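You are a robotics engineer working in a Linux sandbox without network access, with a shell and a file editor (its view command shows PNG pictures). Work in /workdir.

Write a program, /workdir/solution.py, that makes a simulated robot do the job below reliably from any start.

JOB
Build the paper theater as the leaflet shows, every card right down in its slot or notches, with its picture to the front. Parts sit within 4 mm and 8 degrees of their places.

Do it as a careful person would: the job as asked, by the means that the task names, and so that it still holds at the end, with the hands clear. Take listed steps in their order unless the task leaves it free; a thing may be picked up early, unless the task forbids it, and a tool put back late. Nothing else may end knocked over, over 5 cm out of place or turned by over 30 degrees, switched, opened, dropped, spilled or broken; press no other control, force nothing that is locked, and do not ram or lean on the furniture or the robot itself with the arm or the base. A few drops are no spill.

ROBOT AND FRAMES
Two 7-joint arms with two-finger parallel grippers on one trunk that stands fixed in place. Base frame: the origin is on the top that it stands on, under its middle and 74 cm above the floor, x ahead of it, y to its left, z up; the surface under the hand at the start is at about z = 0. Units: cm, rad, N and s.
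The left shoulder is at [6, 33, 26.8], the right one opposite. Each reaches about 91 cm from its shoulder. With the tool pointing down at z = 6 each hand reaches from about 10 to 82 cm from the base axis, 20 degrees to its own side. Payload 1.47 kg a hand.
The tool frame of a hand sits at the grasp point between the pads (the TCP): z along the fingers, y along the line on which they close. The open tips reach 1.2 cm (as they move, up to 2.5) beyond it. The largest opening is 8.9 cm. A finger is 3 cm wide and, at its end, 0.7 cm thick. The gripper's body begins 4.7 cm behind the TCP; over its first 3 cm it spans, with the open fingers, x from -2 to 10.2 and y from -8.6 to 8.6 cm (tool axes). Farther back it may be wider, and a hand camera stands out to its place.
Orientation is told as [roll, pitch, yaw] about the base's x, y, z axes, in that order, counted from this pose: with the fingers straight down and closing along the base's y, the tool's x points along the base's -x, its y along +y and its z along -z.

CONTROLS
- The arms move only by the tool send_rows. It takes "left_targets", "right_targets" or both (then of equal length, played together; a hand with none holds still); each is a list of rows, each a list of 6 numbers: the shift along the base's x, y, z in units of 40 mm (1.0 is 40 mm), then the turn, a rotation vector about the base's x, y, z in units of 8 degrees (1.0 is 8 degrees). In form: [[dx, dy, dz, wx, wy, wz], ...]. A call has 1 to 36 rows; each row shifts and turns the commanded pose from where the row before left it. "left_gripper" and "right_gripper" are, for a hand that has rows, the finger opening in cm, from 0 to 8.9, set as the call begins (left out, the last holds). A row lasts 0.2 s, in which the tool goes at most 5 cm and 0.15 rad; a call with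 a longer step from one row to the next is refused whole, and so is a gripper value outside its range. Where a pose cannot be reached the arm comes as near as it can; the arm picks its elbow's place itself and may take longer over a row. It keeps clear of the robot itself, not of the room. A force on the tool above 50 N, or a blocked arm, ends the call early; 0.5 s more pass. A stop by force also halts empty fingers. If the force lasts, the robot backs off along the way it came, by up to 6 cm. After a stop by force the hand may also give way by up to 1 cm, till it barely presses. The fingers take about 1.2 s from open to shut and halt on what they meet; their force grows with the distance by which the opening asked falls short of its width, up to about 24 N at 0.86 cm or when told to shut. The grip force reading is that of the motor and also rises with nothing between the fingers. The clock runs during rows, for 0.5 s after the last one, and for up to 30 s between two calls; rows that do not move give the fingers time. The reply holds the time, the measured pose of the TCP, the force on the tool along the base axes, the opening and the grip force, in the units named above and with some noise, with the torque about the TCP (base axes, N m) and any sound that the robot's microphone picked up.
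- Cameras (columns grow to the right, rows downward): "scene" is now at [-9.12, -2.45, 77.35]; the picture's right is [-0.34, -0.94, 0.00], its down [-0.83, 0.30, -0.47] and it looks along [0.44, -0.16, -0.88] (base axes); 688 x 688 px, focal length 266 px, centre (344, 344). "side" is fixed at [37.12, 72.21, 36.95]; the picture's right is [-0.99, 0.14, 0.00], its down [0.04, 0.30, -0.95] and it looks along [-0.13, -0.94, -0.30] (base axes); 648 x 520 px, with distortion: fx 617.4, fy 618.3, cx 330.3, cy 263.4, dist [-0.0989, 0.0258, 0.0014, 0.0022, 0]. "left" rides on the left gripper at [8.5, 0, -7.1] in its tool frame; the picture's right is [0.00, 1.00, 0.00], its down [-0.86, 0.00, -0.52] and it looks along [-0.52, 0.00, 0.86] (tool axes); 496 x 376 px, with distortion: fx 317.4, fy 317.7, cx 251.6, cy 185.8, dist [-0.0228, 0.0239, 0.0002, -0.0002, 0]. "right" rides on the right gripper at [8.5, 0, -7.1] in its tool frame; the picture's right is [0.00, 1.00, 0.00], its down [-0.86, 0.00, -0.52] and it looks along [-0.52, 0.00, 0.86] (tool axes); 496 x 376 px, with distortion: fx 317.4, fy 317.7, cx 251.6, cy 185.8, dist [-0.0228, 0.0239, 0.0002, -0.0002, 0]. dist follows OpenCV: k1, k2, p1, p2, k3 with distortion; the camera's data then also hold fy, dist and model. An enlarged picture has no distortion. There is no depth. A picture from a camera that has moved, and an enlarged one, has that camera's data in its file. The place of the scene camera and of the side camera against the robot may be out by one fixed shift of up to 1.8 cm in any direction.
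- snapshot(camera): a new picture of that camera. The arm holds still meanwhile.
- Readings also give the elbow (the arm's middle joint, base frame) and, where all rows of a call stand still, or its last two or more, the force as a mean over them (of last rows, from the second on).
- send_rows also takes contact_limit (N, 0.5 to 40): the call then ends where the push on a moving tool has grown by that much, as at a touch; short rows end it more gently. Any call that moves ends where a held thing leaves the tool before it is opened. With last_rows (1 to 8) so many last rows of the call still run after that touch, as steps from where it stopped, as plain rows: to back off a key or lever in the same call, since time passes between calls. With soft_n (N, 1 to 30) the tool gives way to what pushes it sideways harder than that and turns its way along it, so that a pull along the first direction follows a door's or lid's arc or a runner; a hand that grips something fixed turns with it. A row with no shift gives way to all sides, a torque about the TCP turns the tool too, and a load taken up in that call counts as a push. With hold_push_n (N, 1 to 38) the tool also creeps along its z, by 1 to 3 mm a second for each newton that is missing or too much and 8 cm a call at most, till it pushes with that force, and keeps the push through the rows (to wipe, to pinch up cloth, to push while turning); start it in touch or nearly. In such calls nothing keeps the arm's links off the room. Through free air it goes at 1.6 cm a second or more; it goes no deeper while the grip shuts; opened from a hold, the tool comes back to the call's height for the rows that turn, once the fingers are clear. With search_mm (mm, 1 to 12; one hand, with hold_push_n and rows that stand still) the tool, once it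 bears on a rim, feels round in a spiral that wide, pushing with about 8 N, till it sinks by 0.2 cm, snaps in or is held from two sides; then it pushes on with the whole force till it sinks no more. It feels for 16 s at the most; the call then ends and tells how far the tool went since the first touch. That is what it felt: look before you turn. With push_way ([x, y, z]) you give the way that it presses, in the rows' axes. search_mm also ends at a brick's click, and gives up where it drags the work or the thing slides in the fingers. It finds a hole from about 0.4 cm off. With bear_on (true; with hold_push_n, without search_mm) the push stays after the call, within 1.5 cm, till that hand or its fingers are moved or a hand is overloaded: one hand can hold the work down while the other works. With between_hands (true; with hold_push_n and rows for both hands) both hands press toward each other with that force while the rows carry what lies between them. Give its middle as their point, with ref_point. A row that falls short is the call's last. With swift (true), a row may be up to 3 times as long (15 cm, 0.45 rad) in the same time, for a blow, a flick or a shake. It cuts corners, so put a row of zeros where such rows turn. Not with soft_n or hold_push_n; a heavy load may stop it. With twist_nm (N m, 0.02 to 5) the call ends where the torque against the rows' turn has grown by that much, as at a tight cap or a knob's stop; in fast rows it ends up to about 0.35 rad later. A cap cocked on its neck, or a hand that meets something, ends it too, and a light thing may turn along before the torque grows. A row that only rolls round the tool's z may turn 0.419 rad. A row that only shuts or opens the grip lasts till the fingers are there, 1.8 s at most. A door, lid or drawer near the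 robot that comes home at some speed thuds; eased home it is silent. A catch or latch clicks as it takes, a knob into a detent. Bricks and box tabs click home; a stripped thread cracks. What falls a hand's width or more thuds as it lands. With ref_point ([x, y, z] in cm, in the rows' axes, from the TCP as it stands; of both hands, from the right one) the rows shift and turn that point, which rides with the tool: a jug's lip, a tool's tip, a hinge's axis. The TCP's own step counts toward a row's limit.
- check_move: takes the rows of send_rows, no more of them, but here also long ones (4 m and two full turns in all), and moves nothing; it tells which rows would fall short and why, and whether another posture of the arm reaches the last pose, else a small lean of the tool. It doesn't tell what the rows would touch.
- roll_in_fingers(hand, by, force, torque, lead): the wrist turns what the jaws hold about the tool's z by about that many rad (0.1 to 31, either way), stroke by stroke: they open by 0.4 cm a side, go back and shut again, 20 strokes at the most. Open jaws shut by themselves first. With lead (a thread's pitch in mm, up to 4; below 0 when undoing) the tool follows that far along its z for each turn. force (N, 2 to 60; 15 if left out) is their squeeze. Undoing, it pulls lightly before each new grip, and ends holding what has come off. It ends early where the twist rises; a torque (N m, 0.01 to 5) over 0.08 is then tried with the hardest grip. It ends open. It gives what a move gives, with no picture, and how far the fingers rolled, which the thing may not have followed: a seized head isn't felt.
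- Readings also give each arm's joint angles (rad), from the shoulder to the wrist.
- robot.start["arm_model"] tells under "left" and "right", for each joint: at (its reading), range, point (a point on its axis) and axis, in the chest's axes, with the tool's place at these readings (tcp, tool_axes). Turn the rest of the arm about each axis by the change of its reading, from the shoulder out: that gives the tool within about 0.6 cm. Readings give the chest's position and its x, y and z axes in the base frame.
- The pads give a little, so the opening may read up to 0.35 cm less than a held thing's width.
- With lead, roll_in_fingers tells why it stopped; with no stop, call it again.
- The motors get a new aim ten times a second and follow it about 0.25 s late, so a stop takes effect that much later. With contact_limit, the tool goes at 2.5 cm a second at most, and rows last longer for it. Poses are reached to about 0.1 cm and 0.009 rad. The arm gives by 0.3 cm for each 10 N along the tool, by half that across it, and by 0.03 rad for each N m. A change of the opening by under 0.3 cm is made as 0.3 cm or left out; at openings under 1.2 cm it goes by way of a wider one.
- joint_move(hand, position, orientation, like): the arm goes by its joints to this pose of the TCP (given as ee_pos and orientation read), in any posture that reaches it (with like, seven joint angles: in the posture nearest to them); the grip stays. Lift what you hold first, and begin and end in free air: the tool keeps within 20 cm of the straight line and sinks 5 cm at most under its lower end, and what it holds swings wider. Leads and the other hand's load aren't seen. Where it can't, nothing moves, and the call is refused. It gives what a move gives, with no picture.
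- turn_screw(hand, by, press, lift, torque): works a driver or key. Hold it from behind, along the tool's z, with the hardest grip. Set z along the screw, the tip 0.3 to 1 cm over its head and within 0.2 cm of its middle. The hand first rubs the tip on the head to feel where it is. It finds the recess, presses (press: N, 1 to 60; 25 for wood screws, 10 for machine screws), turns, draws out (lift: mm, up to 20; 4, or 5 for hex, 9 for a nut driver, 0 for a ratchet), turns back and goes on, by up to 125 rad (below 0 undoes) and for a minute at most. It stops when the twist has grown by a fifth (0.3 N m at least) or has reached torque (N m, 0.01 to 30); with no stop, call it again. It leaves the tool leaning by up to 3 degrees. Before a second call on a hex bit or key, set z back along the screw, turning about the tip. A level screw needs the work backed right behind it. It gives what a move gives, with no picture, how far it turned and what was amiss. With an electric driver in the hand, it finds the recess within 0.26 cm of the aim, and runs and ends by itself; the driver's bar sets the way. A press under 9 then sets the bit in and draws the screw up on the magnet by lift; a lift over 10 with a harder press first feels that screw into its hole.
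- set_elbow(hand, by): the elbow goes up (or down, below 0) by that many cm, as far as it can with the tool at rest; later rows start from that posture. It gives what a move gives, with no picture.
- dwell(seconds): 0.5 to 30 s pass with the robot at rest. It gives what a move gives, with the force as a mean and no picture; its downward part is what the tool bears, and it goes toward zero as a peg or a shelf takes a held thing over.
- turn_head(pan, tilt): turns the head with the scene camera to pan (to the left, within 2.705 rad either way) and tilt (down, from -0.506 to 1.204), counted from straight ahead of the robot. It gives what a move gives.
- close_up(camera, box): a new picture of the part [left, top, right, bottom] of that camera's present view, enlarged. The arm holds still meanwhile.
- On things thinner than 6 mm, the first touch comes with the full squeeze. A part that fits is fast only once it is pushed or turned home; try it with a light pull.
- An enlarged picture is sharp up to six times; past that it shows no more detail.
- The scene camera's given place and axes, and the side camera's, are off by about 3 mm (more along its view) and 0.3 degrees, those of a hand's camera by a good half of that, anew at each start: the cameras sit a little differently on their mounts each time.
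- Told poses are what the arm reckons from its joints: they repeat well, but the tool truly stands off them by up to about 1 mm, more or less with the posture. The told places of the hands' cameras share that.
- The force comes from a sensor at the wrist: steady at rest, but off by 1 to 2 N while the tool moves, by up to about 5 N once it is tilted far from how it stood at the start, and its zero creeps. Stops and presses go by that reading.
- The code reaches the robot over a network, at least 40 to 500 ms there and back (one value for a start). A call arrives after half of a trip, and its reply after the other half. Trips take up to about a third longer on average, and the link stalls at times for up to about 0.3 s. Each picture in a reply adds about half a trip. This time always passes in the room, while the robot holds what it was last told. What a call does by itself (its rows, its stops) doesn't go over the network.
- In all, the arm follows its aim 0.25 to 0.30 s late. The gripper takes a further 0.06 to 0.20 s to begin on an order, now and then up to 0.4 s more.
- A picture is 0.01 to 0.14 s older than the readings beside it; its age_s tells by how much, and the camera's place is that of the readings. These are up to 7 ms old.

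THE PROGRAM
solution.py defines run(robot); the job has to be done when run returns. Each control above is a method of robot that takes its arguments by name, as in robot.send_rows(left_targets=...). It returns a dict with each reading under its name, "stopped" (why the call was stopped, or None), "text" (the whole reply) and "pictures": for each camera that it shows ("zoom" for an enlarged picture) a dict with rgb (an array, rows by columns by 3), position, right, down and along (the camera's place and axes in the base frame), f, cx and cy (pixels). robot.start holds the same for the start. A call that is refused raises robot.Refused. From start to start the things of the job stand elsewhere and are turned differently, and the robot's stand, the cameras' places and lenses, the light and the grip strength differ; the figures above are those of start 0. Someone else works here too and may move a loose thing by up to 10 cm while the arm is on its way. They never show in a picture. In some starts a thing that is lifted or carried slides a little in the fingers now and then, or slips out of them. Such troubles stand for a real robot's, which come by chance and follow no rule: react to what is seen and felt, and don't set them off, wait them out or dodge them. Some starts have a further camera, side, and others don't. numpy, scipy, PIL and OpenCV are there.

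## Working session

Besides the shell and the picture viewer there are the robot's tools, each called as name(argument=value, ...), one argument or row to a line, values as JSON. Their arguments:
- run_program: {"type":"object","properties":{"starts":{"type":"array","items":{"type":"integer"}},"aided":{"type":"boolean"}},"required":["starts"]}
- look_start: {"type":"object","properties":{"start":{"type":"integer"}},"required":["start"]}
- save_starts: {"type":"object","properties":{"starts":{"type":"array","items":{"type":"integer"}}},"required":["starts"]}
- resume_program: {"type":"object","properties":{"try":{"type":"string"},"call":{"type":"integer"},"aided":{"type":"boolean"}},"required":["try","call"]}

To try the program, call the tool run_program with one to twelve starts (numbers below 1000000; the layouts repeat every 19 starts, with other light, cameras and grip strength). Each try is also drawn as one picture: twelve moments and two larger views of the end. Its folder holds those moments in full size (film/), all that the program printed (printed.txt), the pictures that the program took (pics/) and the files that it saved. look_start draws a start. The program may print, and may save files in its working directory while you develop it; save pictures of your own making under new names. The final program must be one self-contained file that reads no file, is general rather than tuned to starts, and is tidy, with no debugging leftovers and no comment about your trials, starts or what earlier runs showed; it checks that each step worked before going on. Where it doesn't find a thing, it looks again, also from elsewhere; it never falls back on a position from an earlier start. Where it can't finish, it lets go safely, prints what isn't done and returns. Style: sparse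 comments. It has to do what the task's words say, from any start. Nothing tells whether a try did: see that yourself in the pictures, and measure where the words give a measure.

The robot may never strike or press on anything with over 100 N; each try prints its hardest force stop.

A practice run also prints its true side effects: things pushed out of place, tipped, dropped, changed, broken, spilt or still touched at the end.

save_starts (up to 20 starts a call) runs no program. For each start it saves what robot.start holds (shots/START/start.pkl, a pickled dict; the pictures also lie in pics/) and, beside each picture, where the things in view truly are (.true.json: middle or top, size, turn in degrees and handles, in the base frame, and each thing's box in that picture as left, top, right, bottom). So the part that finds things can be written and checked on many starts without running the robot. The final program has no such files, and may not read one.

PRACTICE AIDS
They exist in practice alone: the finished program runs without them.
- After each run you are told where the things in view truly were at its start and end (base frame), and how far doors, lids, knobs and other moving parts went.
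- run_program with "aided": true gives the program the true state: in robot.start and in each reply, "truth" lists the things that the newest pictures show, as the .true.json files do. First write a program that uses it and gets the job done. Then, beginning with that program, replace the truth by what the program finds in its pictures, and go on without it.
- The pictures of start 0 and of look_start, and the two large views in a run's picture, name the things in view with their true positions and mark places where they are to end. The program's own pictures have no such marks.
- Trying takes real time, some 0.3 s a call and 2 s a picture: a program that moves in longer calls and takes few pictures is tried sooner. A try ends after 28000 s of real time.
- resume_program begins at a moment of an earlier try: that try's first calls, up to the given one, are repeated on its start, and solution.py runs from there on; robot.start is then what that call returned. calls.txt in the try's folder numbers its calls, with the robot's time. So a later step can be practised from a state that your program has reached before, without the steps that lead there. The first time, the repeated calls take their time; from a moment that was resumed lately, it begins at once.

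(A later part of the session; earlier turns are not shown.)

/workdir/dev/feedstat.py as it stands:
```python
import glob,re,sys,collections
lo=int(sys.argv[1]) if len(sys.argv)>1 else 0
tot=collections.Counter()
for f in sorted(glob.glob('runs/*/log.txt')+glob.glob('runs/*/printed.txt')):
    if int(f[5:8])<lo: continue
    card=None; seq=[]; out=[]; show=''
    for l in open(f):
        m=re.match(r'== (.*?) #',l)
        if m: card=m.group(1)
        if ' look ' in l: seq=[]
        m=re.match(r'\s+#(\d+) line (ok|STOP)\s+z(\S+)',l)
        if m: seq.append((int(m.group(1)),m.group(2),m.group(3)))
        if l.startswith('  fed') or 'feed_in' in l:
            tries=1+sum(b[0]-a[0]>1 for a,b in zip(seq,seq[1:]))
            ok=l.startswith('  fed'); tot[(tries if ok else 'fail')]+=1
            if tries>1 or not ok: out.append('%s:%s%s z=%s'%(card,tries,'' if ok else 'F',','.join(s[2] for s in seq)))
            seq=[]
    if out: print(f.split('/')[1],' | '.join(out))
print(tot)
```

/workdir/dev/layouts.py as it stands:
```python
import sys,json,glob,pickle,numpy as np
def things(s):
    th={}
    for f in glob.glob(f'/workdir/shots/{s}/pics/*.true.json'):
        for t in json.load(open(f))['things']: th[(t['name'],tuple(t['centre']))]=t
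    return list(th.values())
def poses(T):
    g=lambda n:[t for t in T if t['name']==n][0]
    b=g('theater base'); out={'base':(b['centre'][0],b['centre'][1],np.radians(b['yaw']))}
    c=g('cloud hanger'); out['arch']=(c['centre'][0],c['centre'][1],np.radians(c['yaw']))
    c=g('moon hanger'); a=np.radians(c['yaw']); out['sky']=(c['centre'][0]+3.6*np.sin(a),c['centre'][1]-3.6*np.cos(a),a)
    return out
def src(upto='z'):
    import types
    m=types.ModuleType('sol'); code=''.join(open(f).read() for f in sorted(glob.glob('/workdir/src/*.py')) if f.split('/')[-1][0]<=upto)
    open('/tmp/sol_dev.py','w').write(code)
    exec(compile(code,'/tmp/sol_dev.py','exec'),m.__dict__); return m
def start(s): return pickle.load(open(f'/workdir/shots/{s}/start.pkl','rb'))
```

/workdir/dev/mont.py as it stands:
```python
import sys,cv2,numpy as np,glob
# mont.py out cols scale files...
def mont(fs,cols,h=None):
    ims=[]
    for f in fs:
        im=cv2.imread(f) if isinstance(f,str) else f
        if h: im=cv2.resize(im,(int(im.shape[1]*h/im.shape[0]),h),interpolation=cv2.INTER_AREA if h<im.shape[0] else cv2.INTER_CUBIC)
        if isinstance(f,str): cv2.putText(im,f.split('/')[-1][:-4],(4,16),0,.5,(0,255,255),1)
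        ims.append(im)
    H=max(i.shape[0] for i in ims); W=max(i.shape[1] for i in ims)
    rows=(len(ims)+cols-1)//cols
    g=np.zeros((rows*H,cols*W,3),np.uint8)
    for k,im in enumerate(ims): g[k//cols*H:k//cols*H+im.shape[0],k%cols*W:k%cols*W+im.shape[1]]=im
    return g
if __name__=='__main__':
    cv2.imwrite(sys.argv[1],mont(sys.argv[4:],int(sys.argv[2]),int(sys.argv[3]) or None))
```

run_program(
  starts=[65,66,67,68,69,70,71,72],
  aided=true,
)

```text
start 65: the program ran to its end; ended at 1111 s after 494 calls; force stops 0; side effects: none; picture: runs/039_start65/film.png
truly, at the start (base frame, cm): theater base middle [23.9, -5.4, 1.1], turned 24.0 degrees; night sky card middle [45.3, -32.2, 7.5], turned -66.0 degrees; hill card middle [26.8, 20.4, 4.3], turned -106.0 degrees; pine tree card middle [40.5, -40.0, 5.2], turned -66.0 degrees; cottage card middle [18.8, 18.5, 4.4], turned -106.0 degrees; hedgehog card middle [36.7, -31.3, 3.2], turned -66.0 degrees; toadstool card middle [21.3, 27.2, 3.6], turned -106.0 degrees; fence card middle [31.9, -38.2, 2.4], turned -66.0 degrees; stage arch middle [30.5, 19.3, 7.5], turned -106.0 degrees; notched rail middle [16.4, 23.3, 2.2], turned -106.0 degrees; notched rail middle [35.2, -36.7, 2.2], turned -66.0 degrees; moon hanger middle [41.7, -33.8, 4.0], turned -66.0 degrees; cloud hanger middle [23.4, 21.4, 3.3], turned -106.0 degrees; mini mister middle [38.3, 38.5, 4.1], turned -90.0 degrees; leaflet middle [62.5, 5.8, 13.3], turned -96.0 degrees; black dauber middle [45.3, 38.5, 3.9], turned -105.0 degrees
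truly, at the end (base frame, cm): theater base middle [24.0, -5.7, 1.1], turned 24.0 degrees; night sky card middle [21.6, -0.1, 7.7], turned 23.0 degrees; hill card middle [22.6, -2.3, 4.5], turned 24.0 degrees; pine tree card middle [19.3, -6.4, 5.3], turned 24.0 degrees; cottage card middle [26.7, -3.2, 4.6], turned 24.0 degrees; hedgehog card middle [23.3, -7.3, 3.4], turned 24.0 degrees; toadstool card middle [29.6, -4.5, 3.8], turned 24.0 degrees; fence card middle [25.5, -8.9, 2.6], turned 23.0 degrees; stage arch middle [26.4, -11.1, 7.7], turned 23.0 degrees; notched rail middle [16.7, -8.8, 14.2], turned 114.0 degrees; notched rail middle [31.4, -2.5, 14.2], turned -66.0 degrees; moon hanger middle [23.1, -3.5, 12.8], turned 23.0 degrees; cloud hanger middle [25.0, -7.9, 13.5], turned 23.0 degrees
TRUTH bad=0: night 0.02 0.09 0.00 y-0 t0 | hill 0.07 0.08 0. END t1111 calls 494 pics 118 cpu 120

start 66: the program ran to its end; ended at 906 s after 397 calls; force stops 0; side effects: none; picture: runs/039_start66/film.png
truly, at the start (base frame, cm): theater base middle [37.6, 1.7, 1.1], turned 149.0 degrees; night sky card middle [37.1, -29.9, 7.5], turned -122.0 degrees; hill card middle [33.3, 31.7, 4.3], turned -94.0 degrees; pine tree card middle [28.1, -30.4, 5.2], turned -122.0 degrees; cottage card middle [25.8, 28.2, 4.4], turned -94.0 degrees; hedgehog card middle [33.1, -22.3, 3.2], turned -122.0 degrees; toadstool card middle [26.4, 37.2, 3.6], turned -94.0 degrees; fence card middle [24.7, -22.2, 2.4], turned -122.0 degrees; stage arch middle [37.1, 31.4, 7.5], turned -94.0 degrees; notched rail middle [22.5, 32.5, 2.2], turned -94.0 degrees; notched rail middle [27.7, -24.1, 2.2], turned -122.0 degrees; moon hanger middle [33.9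, -27.9, 4.0], turned -122.0 degrees; cloud hanger middle [29.7, 32.0, 3.3], turned -94.0 degrees; leaflet middle [62.2, 3.8, 13.3], turned -91.0 degrees; mini mister middle [38.3, 48.5, 4.1], turned -90.0 degrees; black dauber middle [45.3, 48.5, 3.9], turned -105.0 degrees
truly, at the end (base frame, cm): theater base middle [37.7, 1.6, 1.1], turned 149.0 degrees; night sky card middle [34.7, -3.6, 7.7], turned 149.0 degrees; hill card middle [35.9, -1.5, 4.5], turned 149.0 degrees; pine tree card middle [41.0, -1.8, 5.3], turned 149.0 degrees; cottage card middle [34.1, 2.3, 4.6], turned 149.0 degrees; hedgehog card middle [39.5, 2.0, 3.4], turned 149.0 degrees; toadstool card middle [33.5, 5.5, 3.8], turned 149.0 degrees; fence card middle [39.5, 4.7, 2.6], turned 149.0 degrees; stage arch middle [40.7, 6.8, 7.7], turned 149.0 degrees; notched rail middle [44.6, -2.5, 14.2], turned 60.0 degrees; notched rail middle [30.8, 5.6, 14.2], turned 60.0 degrees; moon hanger middle [36.5, -0.5, 12.8], turned 150.0 degrees; cloud hanger middle [38.9, 3.6, 13.5], turned 149.0 degrees; heart page middle [13.8, -70.3, 1.5], turned -88.0 degrees; dauber cap middle [24.3, 62.5, 1.0], turned 90.0 degrees; dauber cap middle [24.3, 55.5, 1.0], turned 90.0 degrees
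TRUTH bad=0: night -0.06 0.00 0.00 y-0 t0 | hill -0.03 -0.02 END t906 calls 397 pics 94 cpu 94

start 67: the program ran to its end; ended at 1000 s after 396 calls; force stops 0; side effects: none; picture: runs/039_start67/film.png
truly, at the start (base frame, cm): theater base middle [38.5, -0.3, 1.1], turned -10.0 degrees; night sky card middle [45.6, -25.0, 7.5], turned -91.0 degrees; hill card middle [35.0, 30.7, 4.3], turned -71.0 degrees; pine tree card middle [38.0, -30.1, 5.2], turned -91.0 degrees; cottage card middle [29.5, 24.5, 4.4], turned -71.0 degrees; hedgehog card middle [38.2, -20.6, 3.2], turned -91.0 degrees; toadstool card middle [26.5, 33.0, 3.6], turned -71.0 degrees; fence card middle [30.9, -24.7, 2.4], turned -91.0 degrees; stage arch middle [38.6, 31.9, 7.5], turned -71.0 degrees; notched rail middle [24.7, 27.1, 2.2], turned -71.0 degrees; notched rail middle [34.5, -24.8, 2.2], turned -91.0 degrees; moon hanger middle [41.7, -25.0, 4.0], turned -91.0 degrees; cloud hanger middle [31.6, 29.5, 3.3], turned -71.0 degrees; black dauber middle [45.3, 48.5, 3.9], turned -105.0 degrees; mini mister middle [38.3, 48.5, 4.1], turned -90.0 degrees; pink dauber middle [45.3, 55.5, 3.9], turned -65.0 degrees
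truly, at the end (base frame, cm): theater base middle [38.4, -0.3, 1.1], turned -10.0 degrees; night sky card middle [39.4, 5.6, 7.7], turned -10.0 degrees; hill card middle [39.0, 3.3, 4.5], turned -10.0 degrees; pine tree card middle [34.1, 1.6, 5.3], turned -10.0 degrees; cottage card middle [41.9, 0.3, 4.6], turned -10.0 degrees; hedgehog card middle [36.9, -1.2, 3.4], turned -9.0 degrees; toadstool card middle [43.8, -2.4, 3.8], turned -10.0 degrees; fence card middle [37.8, -3.8, 2.6], turned -10.0 degrees; stage arch middle [37.4, -6.2, 7.7], turned -10.0 degrees; notched rail middle [30.6, 1.1, 14.2], turned -100.0 degrees; notched rail middle [46.3, -1.6, 14.2], turned 80.0 degrees; moon hanger middle [38.9, 2.1, 12.8], turned -10.0 degrees; cloud hanger middle [38.0, -2.6, 13.5], turned -10.0 degrees; heart page middle [13.8, -70.3, 1.5], turned -88.0 degrees; dauber cap middle [24.3, 62.5, 1.0], turned 90.0 degrees; dauber cap middle [24.3, 55.5, 1.0], turned 90.0 degrees
TRUTH bad=0: night -0.00 -0.02 0.00 y-0 t0 | hill -0.01 0.05 END t999 calls 396 pics 94 cpu 78

start 68: the program ran to its end; ended at 928 s after 404 calls; force stops 0; side effects: none; picture: runs/039_start68/film.png
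truly, at the start (base frame, cm): theater base middle [36.0, -1.4, 1.1], turned -96.0 degrees; night sky card middle [47.0, -31.3, 7.5], turned -98.0 degrees; hill card middle [44.5, 25.1, 4.3], turned -74.0 degrees; pine tree card middle [38.9, -35.4, 5.2], turned -98.0 degrees; cottage card middle [38.7, 19.3, 4.4], turned -74.0 degrees; hedgehog card middle [40.2, -26.0, 3.2], turned -98.0 degrees; toadstool card middle [36.2, 27.9, 3.6], turned -74.0 degrees; fence card middle [32.4, -29.3, 2.4], turned -98.0 degrees; stage arch middle [48.2, 26.2, 7.5], turned -74.0 degrees; notched rail middle [34.1, 22.1, 2.2], turned -74.0 degrees; notched rail middle [36.0, -29.8, 2.2], turned -98.0 degrees; moon hanger middle [43.1, -30.8, 4.0], turned -98.0 degrees; cloud hanger middle [41.1, 24.1, 3.3], turned -74.0 degrees; card holder middle [41.1, 24.1, 0.9], turned -74.0 degrees; leaflet middle [64.6, -1.6, 13.3], turned -89.0 degrees; mini mister middle [38.3, 43.5, 4.1], turned -90.0 degrees
truly, at the end (base frame, cm): theater base middle [36.0, -1.4, 1.1], turned -96.0 degrees; night sky card middle [42.0, -2.0, 7.7], turned -96.0 degrees; hill card middle [39.6, -1.8, 4.5], turned -96.0 degrees; pine tree card middle [37.7, 3.1, 5.3], turned -96.0 degrees; cottage card middle [36.8, -4.9, 4.6], turned -96.0 degrees; hedgehog card middle [35.0, 0.0, 3.4], turned -96.0 degrees; toadstool card middle [34.2, -6.9, 3.8], turned -96.0 degrees; fence card middle [32.4, -0.9, 2.6], turned -96.0 degrees; stage arch middle [30.0, -0.8, 7.7], turned -96.0 degrees; notched rail middle [36.9, 6.5, 14.2], turned 174.0 degrees; notched rail middle [35.1, -9.3, 14.2], turned -6.0 degrees; moon hanger middle [38.4, -1.7, 12.8], turned -96.0 degrees; cloud hanger middle [33.6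, -1.2, 13.5], turned -97.0 degrees; dauber cap middle [24.3, 57.5, 1.0], turned 90.0 degrees; dauber cap middle [24.3, 50.5, 1.0], turned 90.0 degrees; heart page middle [13.8, -75.3, 1.5], turned -88.0 degrees
TRUTH bad=0: night -0.04 0.03 0.00 y0 t0 | hill 0.02 0.02 0. END t928 calls 404 pics 93 cpu 53

start 69: the program ran to its end; ended at 2099 s after 790 calls; force stops 1, the hardest at 51 N; side effects: none; picture: runs/039_start69/film.png
truly, at the start (base frame, cm): theater base middle [30.8, 1.1, 1.1], turned -162.0 degrees; night sky card middle [39.0, -31.3, 7.5], turned -91.0 degrees; hill card middle [33.2, 26.2, 4.3], turned -93.0 degrees; pine tree card middle [31.4, -36.3, 5.2], turned -91.0 degrees; cottage card middle [25.8, 22.6, 4.4], turned -93.0 degrees; hedgehog card middle [31.6, -26.8, 3.2], turned -91.0 degrees; toadstool card middle [26.3, 31.6, 3.6], turned -93.0 degrees; fence card middle [24.3, -31.0, 2.4], turned -91.0 degrees; stage arch middle [37.1, 26.0, 7.5], turned -93.0 degrees; notched rail middle [22.4, 26.8, 2.2], turned -93.0 degrees; notched rail middle [27.9, -31.1, 2.2], turned -91.0 degrees; moon hanger middle [35.1, -31.2, 4.0], turned -91.0 degrees; cloud hanger middle [29.6, 26.4, 3.3], turned -93.0 degrees; leaflet middle [57.7, -0.4, 13.3], turned -83.0 degrees; black dauber middle [40.3, 43.5, 3.9], turned -105.0 degrees; mini mister middle [33.3, 43.5, 4.1], turned -90.0 degrees
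truly, at the end (base frame, cm): theater base middle [30.7, 1.4, 1.1], turned -162.0 degrees; night sky card middle [32.6, -4.3, 7.7], turned -162.0 degrees; hill card middle [31.8, -2.0, 4.5], turned -162.0 degrees; pine tree card middle [35.4, 1.8, 5.3], turned -162.0 degrees; cottage card middle [27.9, -0.8, 4.6], turned -162.0 degrees; hedgehog card middle [31.5, 3.0, 3.4], turned -162.0 degrees; toadstool card middle [25.0, 0.8, 3.8], turned -162.0 degrees; fence card middle [29.6, 4.9, 2.6], turned -162.0 degrees; stage arch middle [28.7, 7.1, 7.7], turned -162.0 degrees; notched rail middle [38.3, 4.0, 14.2], turned -71.0 degrees; notched rail middle [23.1, -1.1, 14.2], turned -71.0 degrees; moon hanger middle [31.4, -0.9, 12.8], turned -161.0 degrees; cloud hanger middle [29.9, 3.7, 13.5], turned -161.0 degrees; dauber cap middle [19.3, 57.5, 1.0], turned 90.0 degrees; spray top middle [26.3, 57.5, 1.7], turned 90.0 degrees; dauber cap middle [19.3, 50.5, 1.0], turned 90.0 degrees
TRUTH bad=0: night -0.05 0.01 0.00 y0 t0 | hill 0.00 -0.03 0 END t2099 calls 790 pics 168 cpu 495

start 70: the program ran to its end; ended at 952 s after 426 calls; force stops 0; side effects: none; picture: runs/039_start70/film.png
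truly, at the start (base frame, cm): theater base middle [21.0, 13.2, 1.1], turned -39.0 degrees; night sky card middle [28.7, -14.5, 7.5], turned -95.0 degrees; hill card middle [41.5, 40.0, 4.3], turned -105.0 degrees; pine tree card middle [20.9, -19.1, 5.2], turned -95.0 degrees; cottage card middle [33.5, 38.0, 4.4], turned -105.0 degrees; hedgehog card middle [21.7, -9.6, 3.2], turned -95.0 degrees; toadstool card middle [35.8, 46.7, 3.6], turned -105.0 degrees; fence card middle [14.1, -13.3, 2.4], turned -95.0 degrees; stage arch middle [45.3, 39.1, 7.5], turned -105.0 degrees; notched rail middle [31.1, 42.8, 2.2], turned -105.0 degrees; notched rail middle [17.7, -13.6, 2.2], turned -95.0 degrees; moon hanger middle [24.9, -14.2, 4.0], turned -95.0 degrees; cloud hanger middle [38.0, 41.0, 3.3], turned -105.0 degrees; mini mister middle [38.3, 58.5, 4.1], turned -90.0 degrees; black dauber middle [45.3, 58.5, 3.9], turned -105.0 degrees; stamp scrubber middle [31.3, 58.5, 3.1], turned -60.0 degrees
truly, at the end (base frame, cm): theater base middle [21.2, 13.2, 1.1], turned -39.0 degrees; night sky card middle [24.9, 17.9, 7.7], turned -38.0 degrees; hill card middle [23.4, 16.1, 4.5], turned -38.0 degrees; pine tree card middle [18.3, 17.0, 5.3], turned -38.0 degrees; cottage card middle [24.6, 12.0, 4.6], turned -39.0 degrees; hedgehog card middle [19.4, 13.1, 3.4], turned -39.0 degrees; toadstool card middle [24.8, 8.8, 3.8], turned -39.0 degrees; fence card middle [18.9, 10.4, 2.6], turned -39.0 degrees; stage arch middle [17.4, 8.5, 7.7], turned -38.0 degrees; notched rail middle [14.9, 18.2, 14.2], turned 51.0 degrees; notched rail middle [27.5, 8.3, 14.2], turned 51.0 degrees; moon hanger middle [22.7, 15.1, 12.8], turned -38.0 degrees; cloud hanger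 middle [19.7, 11.3, 13.5], turned -38.0 degrees; heart page middle [13.8, -60.3, 1.5], turned -88.0 degrees; flower page middle [22.8, -60.3, 1.5], turned -92.0 degrees; page rest middle [13.8, -60.3, 0.6], turned -90.0 degrees
TRUTH bad=0: night -0.08 -0.02 0.00 y1 t0 | hill -0.12 0.04 END t952 calls 426 pics 94 cpu 81

start 71: the program ran to its end; ended at 871 s after 407 calls; force stops 0; side effects: none; picture: runs/039_start71/film.png
truly, at the start (base frame, cm): theater base middle [32.3, 0.4, 1.1], turned 166.0 degrees; night sky card middle [40.5, -28.2, 7.5], turned -104.0 degrees; hill card middle [38.0, 28.2, 4.3], turned -85.0 degrees; pine tree card middle [32.1, -31.5, 5.2], turned -104.0 degrees; cottage card middle [31.2, 23.5, 4.4], turned -85.0 degrees; hedgehog card middle [34.3, -22.2, 3.2], turned -104.0 degrees; toadstool card middle [30.3, 32.5, 3.6], turned -85.0 degrees; fence card middle [26.3, -24.7, 2.4], turned -104.0 degrees; stage arch middle [41.8, 28.5, 7.5], turned -85.0 degrees; notched rail middle [27.2, 27.1, 2.2], turned -85.0 degrees; notched rail middle [29.8, -25.6, 2.2], turned -104.0 degrees; moon hanger middle [36.8, -27.3, 4.0], turned -104.0 degrees; cloud hanger middle [34.4, 27.8, 3.3], turned -85.0 degrees; leaflet middle [59.4, 5.9, 13.3], turned -90.0 degrees; black dauber middle [45.3, 48.5, 3.9], turned -105.0 degrees; mini mister middle [38.3, 48.5, 4.1], turned -90.0 degrees
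truly, at the end (base frame, cm): theater base middle [32.4, 0.4, 1.1], turned 166.0 degrees; night sky card middle [31.0, -5.4, 7.7], turned 166.0 degrees; hill card middle [31.6, -3.1, 4.5], turned 166.0 degrees; pine tree card middle [36.6, -1.8, 5.4], turned 166.0 degrees; cottage card middle [28.9, 0.1, 4.6], turned 166.0 degrees; hedgehog card middle [34.1, 1.3, 3.4], turned 166.0 degrees; toadstool card middle [27.3, 3.0, 3.8], turned 166.0 degrees; fence card middle [33.3, 3.9, 2.6], turned 166.0 degrees; stage arch middle [34.0, 6.2, 7.7], turned 166.0 degrees; notched rail middle [40.2, -1.6, 14.2], turned -104.0 degrees; notched rail middle [24.8, 2.4, 14.2], turned -104.0 degrees; moon hanger middle [31.9, -2.0, 12.8], turned 166.0 degrees; cloud hanger middle [33.1, 2.7, 13.5], turned 166.0 degrees; heart page middle [13.8, -70.3, 1.5], turned -88.0 degrees; dauber cap middle [24.3, 62.5, 1.0], turned 90.0 degrees; dauber cap middle [24.3, 55.5, 1.0], turned 90.0 degrees
TRUTH bad=0: night -0.08 -0.03 0.00 y0 t0 | hill -0.09 -0.01 END t871 calls 407 pics 94 cpu 84

start 72: the program ran to its end; ended at 1112 s after 410 calls; force stops 0; side effects: none; picture: runs/039_start72/film.png
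truly, at the start (base frame, cm): theater base middle [37.1, -25.2, 1.1], turned 172.0 degrees; night sky card middle [29.1, -52.4, 7.5], turned -97.0 degrees; hill card middle [28.9, 1.1, 4.3], turned -100.0 degrees; pine tree card middle [21.0, -56.6, 5.2], turned -97.0 degrees; cottage card middle [21.1, -1.6, 4.4], turned -100.0 degrees; hedgehog card middle [22.2, -47.2, 3.2], turned -97.0 degrees; toadstool card middle [22.6, 7.2, 3.6], turned -100.0 degrees; fence card middle [14.5, -50.6, 2.4], turned -97.0 degrees; stage arch middle [32.7, 0.4, 7.5], turned -100.0 degrees; notched rail middle [18.2, 2.9, 2.2], turned -100.0 degrees; notched rail middle [18.1, -51.0, 2.2], turned -97.0 degrees; moon hanger middle [25.2, -51.9, 4.0], turned -97.0 degrees; cloud hanger middle [25.3, 1.7, 3.3], turned -100.0 degrees; black dauber middle [45.3, 18.5, 3.9], turned -105.0 degrees; mini mister middle [38.3, 18.5, 4.1], turned -90.0 degrees; card holder middle [25.3, 1.7, 0.9], turned -100.0 degrees
truly, at the end (base frame, cm): theater base middle [37.1, -25.2, 1.1], turned 172.0 degrees; night sky card middle [36.3, -31.1, 7.7], turned 172.0 degrees; hill card middle [36.6, -28.8, 4.5], turned 172.0 degrees; pine tree card middle [41.5, -27.0, 5.3], turned 172.0 degrees; cottage card middle [33.5, -25.9, 4.6], turned 172.0 degrees; hedgehog card middle [38.6, -24.2, 3.4], turned 172.0 degrees; toadstool card middle [31.7, -23.3, 3.8], turned 172.0 degrees; fence card middle [37.6, -21.6, 2.6], turned 172.0 degrees; stage arch middle [37.9, -19.2, 7.7], turned 172.0 degrees; notched rail middle [45.1, -26.3, 14.2], turned 82.0 degrees; notched rail middle [29.2, -24.1, 14.2], turned 82.0 degrees; moon hanger middle [36.9, -27.6, 12.8], turned 172.0 degrees; cloud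 hanger middle [37.5, -22.8, 13.5], turned 172.0 degrees; card holder middle [21.7, -51.5, 0.9], turned -97.0 degrees
TRUTH bad=0: night -0.01 -0.05 0.00 y-0 t0 | hill 0.01 0.03 END t1111 calls 410 pics 102 cpu 101
```

```bash
cd /workdir; cat dev/tr.sh; dev/tr.sh runs/039_start* | cut -c1-220 | head -150; python3 dev/feedstat.py 39; grep -h "TRUTH" runs/039_start*/log.txt | cut -c1-420
```

```text
#!/bin/bash
# compact trouble view
for d in "$@"; do echo "#### $d"; grep -E '^(>>)|!|grasp|slide|berth|laid|Not fin|Trace|HARNESS|STOP #.*(force|block)' $d/log.txt | grep -v "slipped out" | sed -E 's/^>> recover ([a-z]+)[a-z ]* (#[0-9]+) t[0-9]+/\n>>\1 \2/; s/ edge [-0-9.]+//; s/ n\[[^]]*\] up\[[^]]*\]//; s/ z\[[^]]*\]//; s/Trouble //; s/theater //; s/ +/ /g' | tr '\n' '|' | sed 's/||/\n/g; s/| HARNESS/\nHARNESS/g' | cut -c1-260; echo; done
#### runs/039_start65
|>>hill #110| berth holder of the night sky (0.52 7.20 0.00°) True
>>left #352| berth holder of the stage arch (0.17 -7.20 0.00°) True|

#### runs/039_start66

#### runs/039_start67

#### runs/039_start68

#### runs/039_start69
 ! #191 feed_in: the card has slid in the fingers
>>moon #376| grasp right c34.0 lean -120 tip(-8.4 6.7) pitch -40 -> None| slide right c16.7 n4 o0.0 lean 0 to c(26.0 -25.2 2.0)
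>>moon #394| grasp right c16.5 lean -0 tip(-6.2 5.4) pitch -40 -> base| slide right c17.4 n6 o0.0 lean 25 to c(21.3 -21.2 2.0)
>>moon #412| grasp right c34.4 lean -135 tip(-3.0 1.5) pitch -40 -> None| slide right c6.2 n7 o0.0 lean 0 to c(16.0 -17.4 1.0)
>>moon #431| no grasp| slide right c6.4 n6 o0.0 lean 0 to c(16.8 -17.4 1.0)
>>moon #452| no grasp| slide right c6.5 n6 o0.0 lean 0 to c(16.7 -17.4 1.0)
>>moon #472| no grasp| slide right c6.8 n6 o0.0 lean 0 to c(16.7 -17.9 1.0)
>>moon #493| no grasp| slide right c7.0 n6 o0.0 lean 0 to c(16.7 -17.9 1.0)
>>moon #513| no grasp| slide right c6.7 n6 o0.0 lean 0 to c(16.7 -17.9 1.0)
>>moon #532| grasp right c34.4 lean -165 tip(-3.7 1.8) pitch -40 -> None| slide right c6.4 n5 o0.0 lean 0 to c(15.7 -17.1 0.7)
>>moon #552| no grasp| slide right c8.5 n26 o0.0 lean 0 to c(-5.2 -16.4 0.2)| STOP #570 send_rows stopped in row 3 (right hand): the force on the tool passed its limit at 51 N (the readings are from after the stop); the 
>>moon #572| grasp right c23.2 lean 150 tip(2.4 1.9) pitch -0 -> None| slide None| ! #596 advance: the fingers did not close on the fallen card
>>moon #596| no grasp| slide right c13.4 n29 o6.0 lean 25 to c(-5.7 -16.2 0.2)
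>>moon #634| no grasp| slide right c9.9 n26 o0.0 lean 25 to c(-5.2 -16.2 0.2)
>>moon #669| no grasp| slide right c7.1 n12 o0.0 lean 25 to c(-5.0 -16.0 0.1)
>>moon #690| grasp right c12.4 lean 45 tip(8.2 6.5) pitch -0 -> base|

#### runs/039_start70
 ! #368 feed_in: the card does not go in|

#### runs/039_start71

#### runs/039_start72

039_start65 left rail:2 z=13.36,13.36,12.72
039_start67 night sky:2 z=2.56,2.53,1.99,0.68
039_start68 right rail:3 z=13.49,13.47,13.48,13.45,12.54
039_start69 cottage:2F z=2.19,2.13,2.11,2.92,2.92
039_start70 cottage:2 z=1.98,1.98,1.66 | moon hanger:5F z=10.03,10.03,10.46,10.45,10.01,10.03,10.24,10.20,10.90,10.93
039_start71 hedgehog:2 z=2.21,2.22,0.85 | stage arch:3 z=2.50,2.49,2.53,2.51,1.99,0.69 | right rail:2 z=13.54,13.52,13.45,12.56
Counter({1: 91, 2: 5, 3: 2, 'fail': 2})
TRUTH bad=0: night 0.02 0.09 0.00 y-0 t0 | hill 0.07 0.08 0.05 y1 t0 | pine 0.01 0.02 -0.05 y1 t1 | cottage 0.07 0.02 0.05 y1 t0 | hedgehog -0.08 0.01 -0.00 y1 t0 | toadstool 0.02 0.08 -0.04 y1 t1 | fence 0.11 0.07 0.05 y-0 t0 | stage 0.06 0.09 0.00 y-0 t0 | left 0.07 0.05 0.00 y1 t0 | right 0.06 -0.00 0.00 y1 t0 | moon 0.05 -0.02 0.00 y-0 t0 | cloud 0.04 -0.02 0.05 y-0 t0
TRUTH bad=0: night -0.06 0.00 0.00 y-0 t0 | hill -0.03 -0.02 0.05 y-0 t0 | pine 0.03 0.05 -0.05 y-0 t1 | cottage 0.06 0.03 0.05 y-0 t0 | hedgehog -0.15 -0.06 -0.00 y-0 t0 | toadstool 0.00 -0.02 -0.04 y-0 t1 | fence 0.03 0.02 0.05 y-0 t0 | stage 0.06 -0.00 0.00 y-0 t0 | left -0.03 0.02 0.00 y1 t0 | right -0.02 0.07 0.00 y1 t0 | moon -0.04 0.02 0.00 y1 t0 | cloud -0.01 0.07 0.05 y-0 t0
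TRUTH bad=0: night -0.00 -0.02 0.00 y-0 t0 | hill -0.01 0.05 0.05 y-0 t0 | pine 0.04 -0.05 -0.05 y-0 t1 | cottage -0.05 -0.02 0.05 y-0 t0 | hedgehog -0.13 0.06 -0.00 y1 t0 | toadstool 0.08 0.03 -0.04 y-0 t1 | fence -0.00 0.05 0.05 y-0 t0 | stage 0.00 0.02 0.00 y-0 t0 | left 0.08 0.07 0.00 y-0 t0 | right 0.01 0.04 0.00 y-0 t0 | moon 0.09 0.05 0.00 y-0 t0 | cloud -0.01 0.07 0.05 y-0 t0
TRUTH bad=0: night -0.04 0.03 0.00 y0 t0 | hill 0.02 0.02 0.05 y0 t0 | pine -0.05 0.01 -0.05 y0 t1 | cottage -0.00 -0.03 0.05 y0 t0 | hedgehog -0.09 0.06 0.00 y0 t0 | toadstool 0.06 -0.01 -0.04 y0 t1 | fence -0.12 -0.03 0.05 y0 t0 | stage 0.04 -0.03 0.00 y0 t0 | left 0.05 0.06 0.00 y0 t0 | right -0.05 -0.06 0.00 y0 t0 | moon 0.04 0.02 0.00 y0 t0 | cloud 0.06 -0.01 0.05 y-1 t0
TRUTH bad=0: night -0.05 0.01 0.00 y0 t0 | hill 0.00 -0.03 0.05 y0 t0 | pine 0.01 -0.13 -0.05 y0 t1 | cottage -0.06 0.03 0.05 y0 t0 | hedgehog -0.06 -0.07 -0.00 y0 t0 | toadstool 0.01 0.01 -0.04 y0 t0 | fence -0.04 -0.07 0.05 y0 t0 | stage 0.14 -0.04 0.00 y0 t0 | left -0.03 -0.12 0.00 y1 t0 | right 0.00 0.03 0.00 y1 t0 | moon 0.04 0.00 0.00 y1 t0 | cloud 0.05 -0.03 0.05 y1 t0
TRUTH bad=0: night -0.08 -0.02 0.00 y1 t0 | hill -0.12 0.04 0.05 y1 t0 | pine -0.05 -0.07 -0.05 y1 t1 | cottage -0.00 0.01 0.05 y0 t0 | hedgehog -0.14 -0.01 -0.00 y0 t0 | toadstool -0.03 0.05 -0.04 y0 t1 | fence -0.03 -0.02 0.05 y0 t0 | stage 0.00 -0.04 0.00 y1 t0 | left -0.04 -0.08 0.00 y0 t0 | right -0.02 0.16 0.00 y0 t0 | moon -0.03 0.02 0.00 y1 t0 | cloud 0.03 -0.02 0.05 y1 t0
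TRUTH bad=0: night -0.08 -0.03 0.00 y0 t0 | hill -0.09 -0.01 0.05 y0 t0 | pine -0.01 -0.11 0.05 y0 t0 | cottage -0.08 -0.04 0.05 y0 t0 | hedgehog -0.22 -0.09 -0.00 y0 t0 | toadstool -0.01 -0.05 -0.04 y0 t0 | fence -0.00 -0.01 0.05 y0 t0 | stage -0.11 -0.02 0.00 y0 t0 | left -0.05 0.00 0.00 y0 t0 | right -0.14 -0.05 0.00 y0 t0 | moon -0.11 0.05 0.00 y0 t0 | cloud -0.11 -0.00 0.05 y0 t0
TRUTH bad=0: night -0.01 -0.05 0.00 y-0 t0 | hill 0.01 0.03 0.05 y-0 t0 | pine -0.00 -0.01 -0.05 y-0 t1 | cottage 0.07 -0.02 0.05 y-0 t0 | hedgehog -0.15 0.01 0.00 y-0 t0 | toadstool 0.01 0.05 -0.04 y-0 t1 | fence -0.01 -0.03 0.05 y-0 t0 | stage 0.02 -0.05 0.00 y-0 t0 | left -0.08 0.01 0.00 y-0 t0 | right -0.02 -0.02 0.00 y-0 t0 | moon -0.13 0.00 0.00 y-0 t0 | cloud -0.07 -0.03 0.05 y-0 t0
```

```bash
cd /workdir; awk '/== moon/{f=1} f' runs/039_start69/log.txt | cut -c1-200 | head -130; cat dev/track.py; cat dev/v_look.py; cat dev/rl.py
```

```text
== moon hanger #366 t836 right cost 0.0 lean 0 u -0.0
  #369 look (31.50 -31.05 -91.07°) q1.00 n286 reach 0 d(0.01 -0.00 0.01°)
  #371 look (31.53 -31.11 -91.06°) q0.88 n246 reach 0 d(0.06 0.03 0.01°)
   STOP #376 joint_move stopped (right hand): the held thing left the tool; the commanded pose is now the measured one
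   SOUND #376 heard thud
    #376 swing posture off [-0.776  0.077  0.185 -0.004 -0.346 -0.177 -0.857]
   ! #376 show: Trouble the card has slipped out of the fingers
>> recover moon hanger #376 t860
  #386 verdict n3 r1.38 l0.44 c(28.9 -28.2 2.0) n[ 0. -0.  1.] up[-0.93  0.36  0.  ] mid [ 30.5 -28.5   2. ] T[30.5, -28.5, 2.0] y-111 t90
  grasp right c34.0 lean -120 tip(-8.4 6.7) pitch -40 z[-0.6  -0.48 -0.64] -> None
  slide right c16.7 n4 o0.0 lean 0 edge -10.21 to c(26.0 -25.2 2.0) n[ 0. -0.  1.] up[-0.93  0.36  0.  ]
    #390 line STOP z4.54 err [-0.02  0.02 -1.49] [2. 0. 1.] F [-0.9, 0.3, 1.0] 0.0 6
    #392 wiped err [ 0.31 -0.02  0.  ] [-1. -8. -3.] F [2.0, -2.8, 10.5]
>> recover moon hanger #394 t918
  #404 verdict n3 r1.33 l0.48 c(26.4 -25.3 2.0) n[-0. -0.  1.] up[-0.94  0.35  0.  ] mid [ 27.9 -25.6   2. ] T[27.9, -25.6, 2.0] y-110 t90
  grasp right c16.5 lean -0 tip(-6.2 5.4) pitch -40 z[ 0.72 -0.27 -0.64] -> theater base
  slide right c17.4 n6 o0.0 lean 25 edge -10.21 to c(21.3 -21.2 2.0) n[-0. -0.  1.] up[-0.94  0.35  0.  ]
    #408 line STOP z4.95 err [ 0.64  0.   -1.44] [-4.  5. -2.] F [-2.0, -0.2, 1.6] 0.0 6
    #410 wiped err [ 0.45  0.04 -0.05] [  2. -10.  -3.] F [1.8, -3.8, 11.8]
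>> recover moon hanger #412 t985
  #422 verdict n3 r1.40 l0.48 c(22.0 -21.4 1.0) n[-0.4   0.18  0.9 ] up[-0.82  0.37 -0.44] mid [ 23.4 -21.7   1.7] T[23.4, -21.7, 1.7] y-114 t116
  grasp right c34.4 lean -135 tip(-3.0 1.5) pitch -40 z[-0.41 -0.41 -0.82] -> None
  slide right c6.2 n7 o0.0 lean 0 edge -10.21 to c(16.0 -17.4 1.0) n[-0.4   0.18  0.9 ] up[-0.82  0.37 -0.44]
    #427 line STOP z3.45 err [ 0.03 -0.09 -1.98] [2. 0. 4.] F [-0.7, 0.0, 1.8] 0.0 6
    #429 wiped err [-0.04 -0.01 -0.45] [-4. -1.  3.] F [-0.2, -0.2, 0.7]
>> recover moon hanger #431 t1044
  #443 verdict n3 r1.35 l0.53 c(21.8 -21.2 1.0) n[-0.38  0.18  0.91] up[-0.82  0.38 -0.42] mid [ 23.2 -21.6   1.7] T[23.2, -21.6, 1.6] y-115 t115
  no grasp
  slide right c6.4 n6 o0.0 lean 0 edge -10.21 to c(16.8 -17.4 1.0) n[-0.38  0.18  0.91] up[-0.82  0.38 -0.42]
    #448 line STOP z3.45 err [-0.02  0.04 -1.98] [0. 0. 2.] F [-0.5, -0.1, 2.2] 0.0 6
    #450 wiped err [ 0.04 -0.02 -0.4 ] [ 0.  0. -1.] F [-0.5, -0.1, 0.4]
>> recover moon hanger #452 t1102
  #463 verdict n3 r1.30 l0.45 c(21.8 -21.1 1.0) n[-0.37  0.18  0.91] up[-0.82  0.39 -0.41] mid [ 23.2 -21.5   1.6] T[23.1, -21.5, 1.6] y-115 t114
  no grasp
  slide right c6.5 n6 o0.0 lean 0 edge -10.21 to c(16.7 -17.4 1.0) n[-0.37  0.18  0.91] up[-0.82  0.39 -0.41]
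    #468 line STOP z3.36 err [-0.01  0.02 -1.9 ] [ 2. -2. -3.] F [-0.3, -0.2, 1.8] 0.0 6
    #470 wiped err [ 0.   -0.01 -0.43] [5. 2. 1.] F [-0.3, 0.1, 0.3]
>> recover moon hanger #472 t1160
  #484 verdict n3 r1.22 l0.37 c(21.7 -21.1 1.0) n[-0.37  0.18  0.91] up[-0.82  0.39 -0.41] mid [ 23.1 -21.5   1.6] T[23.1, -21.4, 1.6] y-116 t114
  no grasp
  slide right c6.8 n6 o0.0 lean 0 edge -10.21 to c(16.7 -17.9 1.0) n[-0.37  0.18  0.91] up[-0.82  0.39 -0.41]
    #489 line STOP z3.37 err [ 0.03 -0.   -1.89] [ 5. -3. -3.] F [-0.4, -0.2, 1.7] 0.0 6
    #491 wiped err [-0.   -0.01 -0.45] [2. 3. 1.] F [-0.2, 0.3, 0.3]
>> recover moon hanger #493 t1221
  #504 verdict n3 r1.22 l0.36 c(21.7 -21.0 1.0) n[-0.37  0.18  0.91] up[-0.82  0.4  -0.41] mid [ 23.1 -21.4   1.6] T[23.1, -21.4, 1.6] y-116 t114
  no grasp
  slide right c7.0 n6 o0.0 lean 0 edge -10.21 to c(16.7 -17.9 1.0) n[-0.37  0.18  0.91] up[-0.82  0.4  -0.41]
    #509 line STOP z3.55 err [-0.01  0.01 -2.09] [-2.  0. -0.] F [0.0, 0.1, 1.8] 0.0 6
    #511 wiped err [-0.01 -0.02 -0.45] [ 2. -1.  0.] F [-0.2, -0.1, 0.7]
>> recover moon hanger #513 t1278
  #524 verdict n3 r1.14 l0.19 c(21.7 -21.0 1.0) n[-0.36  0.18  0.92] up[-0.82  0.4  -0.4 ] mid [ 23.1 -21.4   1.6] T[23.1, -21.4, 1.6] y-116 t114
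  no grasp
  slide right c6.7 n6 o0.0 lean 0 edge -10.21 to c(16.7 -17.9 1.0) n[-0.36  0.18  0.92] up[-0.82  0.4  -0.4 ]
    #528 line STOP z3.40 err [-0.05  0.02 -1.68] [2. 2. 0.] F [-0.1, 0.7, 2.1] 0.0 6
    #530 wiped err [ 0.01  0.01 -0.45] [-1.  3. -0.] F [-0.1, 0.4, 0.6]
>> recover moon hanger #532 t1334
  #543 verdict n3 r1.36 l0.39 c(19.8 -19.9 0.7) n[-0.23  0.14  0.96] up[-0.82  0.51 -0.27] mid [ 21.2 -20.4   1.2] T[21.2, -20.5, 1.1] y-122 t106
  grasp right c34.4 lean -165 tip(-3.7 1.8) pitch -40 z[-0.56  0.11 -0.82] -> None
  slide right c6.4 n5 o0.0 lean 0 edge -10.21 to c(15.7 -17.1 0.7) n[-0.23  0.14  0.96] up[-0.82  0.51 -0.27]
    #548 line STOP z3.20 err [-0.   -0.06 -1.77] [0. 0. 2.] F [0.0, 0.9, 1.6] 0.0 6
    #550 wiped err [ 0.03  0.08 -0.38] [-3. -1. -2.] F [0.0, 0.6, 0.5]
>> recover moon hanger #552 t1394
  #563 verdict n3 r1.48 l0.61 c(19.7 -19.6 0.2) n[-0. -0.  1.] up[-0.85  0.52 -0.  ] mid [ 21.2 -20.3   0.2] T[21.2, -20.2, 0.2] y-121 t90
  no grasp
  slide right c8.5 n26 o0.0 lean 0 edge -10.21 to c(-5.2 -16.4 0.2) n[-0. -0.  1.] up[-0.85  0.52 -0.  ]
    #568 line STOP z2.73 err [-0.01  0.04 -1.48] [ 0.  4. -5.] F [0.5, 0.7, 1.1] 0.0 6
   STOP #570 send_rows stopped in row 3 (right hand): the force on the tool passed its limit at 51 N (the readings are from after the stop); the commanded pose is now the measured one
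    #570 wiped err [24.73 -2.95  0.  ] [-3. -1.  1.] F [0.0, -0.1, 1.9]
>> recover moon hanger #572 t1460
  #576 verdict n1 r0.85 l0.09 c(14.6 -17.8 11.9) n[-0.27  0.95  0.17] up[-0.78 -0.12 -0.61] mid [ 15.9 -17.6  12.7] T[21.0, -19.9, 0.2] y-121 t90
  #584 verdict n3 r0.61 l0.25 c(-12.1 -5.8 -0.0) n[-0.12 -0.   -0.99] up[ 0.99 -0.   -0.12] mid [-13.7  -5.6   0.2] T[21.0, -19.9, 0.2] y-121 t90
  #585 verdict n3 r0.61 l0.25 c(-12.1 -5.8 -0.0) n[-0.12 -0.   -0.99] up[ 0.99 -0.   -0.12] mid [-13.7  -5.6   0.2] T[21.0, -19.9, 0.2] y-121 t90
  #586 verdict n3 r0.61 l0.25 c(-12.1 -5.8 -0.0) n[-0.12 -0.   -0.99] up[ 0.99 -0.   -0.12] mid [-13.7  -5.6   0.2] T[21.0, -19.9, 0.2] y-121 t90
  grasp right c23.2 lean 150 tip(2.4 1.9) pitch -0 z[ 0.86  0.5  -0.1 ] -> None
  slide None
  #595 shut False 1.68 [3.6, -2.5, 2.5]
   ! #596 advance: Trouble the fingers did not close on the fallen card
>> recover moon hanger #596 t1540
    #599 swing posture off [ 0.621  0.094 -0.086  0.034 -0.208 -0.144  0.451]
  #604 verdict n1 r0.58 l0.07 c(12.9 -19.6 13.1) n[-0.96 -0.16  0.22] up[-0.26  0.72 -0.65] mid [ 13.3 -20.6  14.3] T[21.0, -19.9, 0.2] y-121 t90
  #605 verdict n1 r0.58 l0.07 c(12.9 -19.6 13.1) n[-0.96 -0.16  0.22] up[-0.26  0.72 -0.65] mid [ 13.3 -20.6  14.3] T[21.0, -19.9, 0.2] y-121 t90
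  #606 verdict n1 r0.58 l0.07 c(12.9 -19.6 13.1) n[-0.96 -0.16  0.22] up[-0.26  0.72 -0.65] mid [ 13.3 -20.6  14.3] T[21.0, -19.9, 0.2] y-121 t90
  #607 verdict n1 r0.58 l0.07 c(12.9 -19.6 13.1) n[-0.96 -0.16  0.22] up[-0.26  0.72 -0.65] mid [ 13.3 -20.6  14.3] T[21.0, -19.9, 0.2] y-121 t90
  #616 verdict n3 r1.17 l0.38 c(19.5 -19.3 0.3) n[0. 0. 1.] up[-0.85  0.52  0.  ] mid [ 21.  -20.    0.3] T[21.0, -19.9, 0.2] y-121 t90
  #623 verdict n5 r1.30 l0.49 c(19.5 -19.3 0.2) n[-0.  0.  1.] up[-0.85  0.52 -0.  ] mid [ 21.  -19.9   0.2] T[21.0, -19.9, 0.2] y-121 t90
  no grasp
  slide right c13.4 n29 o6.0 lean 25 edge -10.21 to c(-5.7 -16.2 0.2) n[-0. -0.  1.] up[-0.98 -0.18 -0.  ]
    #628 line STOP z2.85 err [-0.53  0.05 -1.16] [-0.  0. -0.] F [0.5, 1.5, 2.1] 5.95 6
    #632 wiped err [-0.17  0.03 -0.3 ] [-1.  5.  4.] F [0.9, 1.1, 4.2]
>> recover moon hanger #634 t1684
  #640 verdict n1 r0.80 l0.02 c(14.5 -17.5 12.7) n[-0.28  0.95  0.17] up[-0.78 -0.11 -0.62] mid [ 15.8 -17.3  13.5] T[21.1, -19.9, 0.2] y-121 t90
  #648 verdict n3 r0.63 l0.07 c(-12.1 -5.4 0.0) n[ 0.07 -0.02  1.  ] up[ 1.   -0.01 -0.07] mid [-13.7  -5.7   0.1] T[21.1, -19.9, 0.2] y-121 t90
  #649 verdict n3 r0.63 l0.07 c(-12.1 -5.4 0.0) n[ 0.07 -0.02  1.  ] up[ 1.   -0.01 -0.07] mid [-13.7  -5.7   0.1] T[21.1, -19.9, 0.2] y-121 t90
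  #650 verdict n3 r0.63 l0.07 c(-12.1 -5.4 0.0) n[ 0.07 -0.02  1.  ] up[ 1.   -0.01 -0.07] mid [-13.7  -5.7   0.1] T[21.1, -19.9, 0.2] y-121 t90
  #660 verdict n3 r1.42 l0.60 c(19.6 -19.3 0.2) n[-0. -0.  1.] up[-0.85  0.52  0.  ] mid [ 21.1 -20.    0.2] T[21.1, -19.9, 0.2] y-121 t90
  no grasp
  slide right c9.9 n26 o0.0 lean 25 edge -10.21 to c(-5.2 -16.2 0.2) n[-0. -0.  1.] up[-0.85  0.52  0.  ]
    #665 line STOP z3.15 err [ 0.65  0.02 -1.44] [ 1.  2. -2.] F [-1.1, 1.2, 1.2] 0.0 6
    #667 wiped err [11.49  0.29 -0.02] [ 3. -7.  1.] F [-0.8, 0.4, 2.1]
>> recover moon hanger #669 t1801
  #674 verdict n1 r1.58 l0.47 c(5.9 -15.9 0.2) n[-0.  0.  1.] up[-0.85  0.53 -0.  ] mid [  7.4 -16.6   0.2] T[7.5, -16.5, 0.2] y-122 t90
  #679 verdict n2 r1.56 l0.51 c(5.9 -15.9 0.1) n[-0.  0.  1.] up[-0.85  0.53 -0.  ] mid [  7.4 -16.6   0.1] T[7.5, -16.5, 0.2] y-122 t90
  no grasp
  slide right c7.1 n12 o0.0 lean 25 edge -10.21 to c(-5.0 -16.0 0.1) n[-0.  0.  1.] up[-0.85  0.53 -0.  ]
    #686 line STOP z3.13 err [-0.63  0.06 -1.43] [2. 3. 1.] F [0.6, 1.4, 1.9] 0.0 6
    #688 wiped err [ 0.09  0.04 -0.06] [ 1. -7.  1.] F [7.0, 1.7, 16.1]
>> recover moon hanger #690 t1868
  #696 verdict n1 r1.53 l0.32 c(-5.0 -16.0 0.2) n[-0.  0.  1.] up[-0.85  0.53 -0.  ] mid [ -3.5 -16.7   0.2] T[-3.4, -16.6, 0.2] y-122 t90
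  #697 verdict n1 r1.53 l0.32 c(-5.0 -16.0 0.2) n[-0.  0.  1.] up[-0.85  0.53 -0.  ] mid [ -3.5 -16.7   0.2] T[-3.4, -16.6, 0.2] y-122 t90
  #698 verdict n1 r1.53 l0.32 c(-5.0 -16.0 0.2) n[-0.  0.  1.] up[-0.85  0.53 -0.  ] mid [ -3.5 -16.7   0.2] T[-3.4, -16.6, 0.2] y-122 t90
  #699 verdict n1 r1.53 l0.32 c(-5.0 -16.0 0.2) n[-0.  0.  1.] up[-0.85  0.53 -0.  ] mid [ -3.5 -16.7   0.2] T[-3.4, -16.6, 0.2] y-122 t90
  grasp right c12.4 lean 45 tip(8.2 6.5) pitch -0 z[ 0.97  0.22 -0.  ] -> theater base
    #701 swing posture off [ 2.911  0.485 -0.03  -0.214 -1.234  1.019  1.899]
    #702 swing posture off [ 0.635  0.166  0.062  0.001 -0.366 -0.009  0.494]
    #706 line STOP z0.11 err [-0.   -0.04 -0.2 ] [-2.  1.  2.] F [3.0, -1.8, 3.1] 1.65 4
  #708 shut True 0.28 [3.6, -1.9, 3.1]
    picture False front toward camera False
    picture False front toward camera False
    picture True front toward camera False
    picture True front toward camera False
    picture True front toward camera True
    picture True front toward camera True
    picture True front toward camera True
    picture False front toward camera False
    picture False front toward camera False
    picture True front toward camera False
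    picture True front toward camera False
    picture True front toward camera True
    picture True front toward camera True
    picture True front toward camera True
import sys; sys.path.insert(0,'/workdir/dev')
import pickle,numpy as np
# track.py RUN from to name...
d=pickle.load(open('/workdir/runs/%s/log.pkl'%sys.argv[1],'rb')); a,b=map(int,sys.argv[2:4])
for name in sys.argv[4:]:
    last=[]; out=[]
    for n,c,k,r in d['log']:
        if a<=n<=b:
            for t in r.get('truth',[]):
                if t['name'].startswith(name):
                    v=np.r_[t['centre'],t['yaw']/10,t['tilt']/10]
                    if not any(np.abs(v-l).max()<0.25 for l in last[-(2 if name in('card holder','notched') else 1):]): last.append(v); out.append('#%d %s y%d t%d'%(n,t['centre'],t['yaw'],t['tilt']))
    print(name,' | '.join(out[:25]))
import sys; sys.path.insert(0,'/workdir/dev')
from rl import *
S=src(); base=S.make_kit()[0]; ims=[]
for a in sys.argv[1:]:
    run,n=a.split(':'); R=Run(run); p=R.at(int(n)); f=[f for f in R.fits if f[0]=='board' and f[1]==p][0]; byname={c.name:c for c in S.make_kit()[2]}
    pose=f[7][0]; v=S.without_cards(R.fitview(S,f),base,pose,[(byname[n],l) for n,l in f[5]]); k=2
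    im=R.pic(p)['rgb']; im=(im*(0.6+0.4*v.clear[...,None])).astype(np.uint8); im=cv2.resize(im,None,fx=k,fy=k,interpolation=cv2.INTER_CUBIC)
    seen,off,shows=S.nearest_edges(v,pose,S.board_edges(base,v.eye(pose)),S.WOOD,0.25)
    for q,e,s in zip(v.project(S.apply(pose,seen.points)),v.project(S.apply(pose,seen.points+8*off[:,None]*seen.normals)),shows):
        q,e=[tuple(np.round((x+0.5)*k-0.5).astype(int).tolist()) for x in (q,e)]
        cv2.circle(im,q,1,(0,255,0) if s else (255,0,0),-1)
        if s: cv2.line(im,q,e,(255,255,0))
    ims.append(im)
if len(ims)%2: ims.append(ims[0]*0)
cv2.imwrite('/tmp/v.png',np.vstack([np.hstack(ims[i:i+2]) for i in range(0,len(ims),2)])[:,:,::-1])
import sys,glob,pickle,cv2,numpy as np
sys.path.insert(0,'/workdir/dev')
from layouts import *
from mont import mont
np.set_printoptions(precision=3,suppress=True,linewidth=220)
class Run:
    def __init__(s,run):
        s.dir=(glob.glob(f'/workdir/runs/{run}') or glob.glob(f'/workdir/runs/{run}*'))[0].rstrip('/'); d=pickle.load(open(s.dir+'/log.pkl','rb')); s.__dict__.update(d)
        files=sorted((f for f in glob.glob(s.dir+'/pics/*.png') if not f.split('/')[-1].startswith('000_')),key=lambda f:int(f.split('/')[-1].split('_')[0]))
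        s.pics={}; s.call={}; i=0; s.reading={}; last=s.start
        for n,name,k,r in s.log:
            if 'left_ee_pos' in r: last=r
            for c,p in r.get('pictures',{}).items():
                i+=1; s.pics[i]=dict(p,file=files[i-1],cam=c,n=n); s.reading[i]=last
    def pic(s,i):
        p=s.pics[i]; return dict(p,rgb=cv2.imread(p['file'])[:,:,::-1].copy())
    def at(s,n): return [i for i,p in s.pics.items() if p['n']==n][0]
    def fitview(s,S,f):
        v=S.View(s.pic(f[1])); v.pose=f[3]; v.clear=np.unpackbits(f[-1])[:v.clear.size].reshape(v.clear.shape); return v
```

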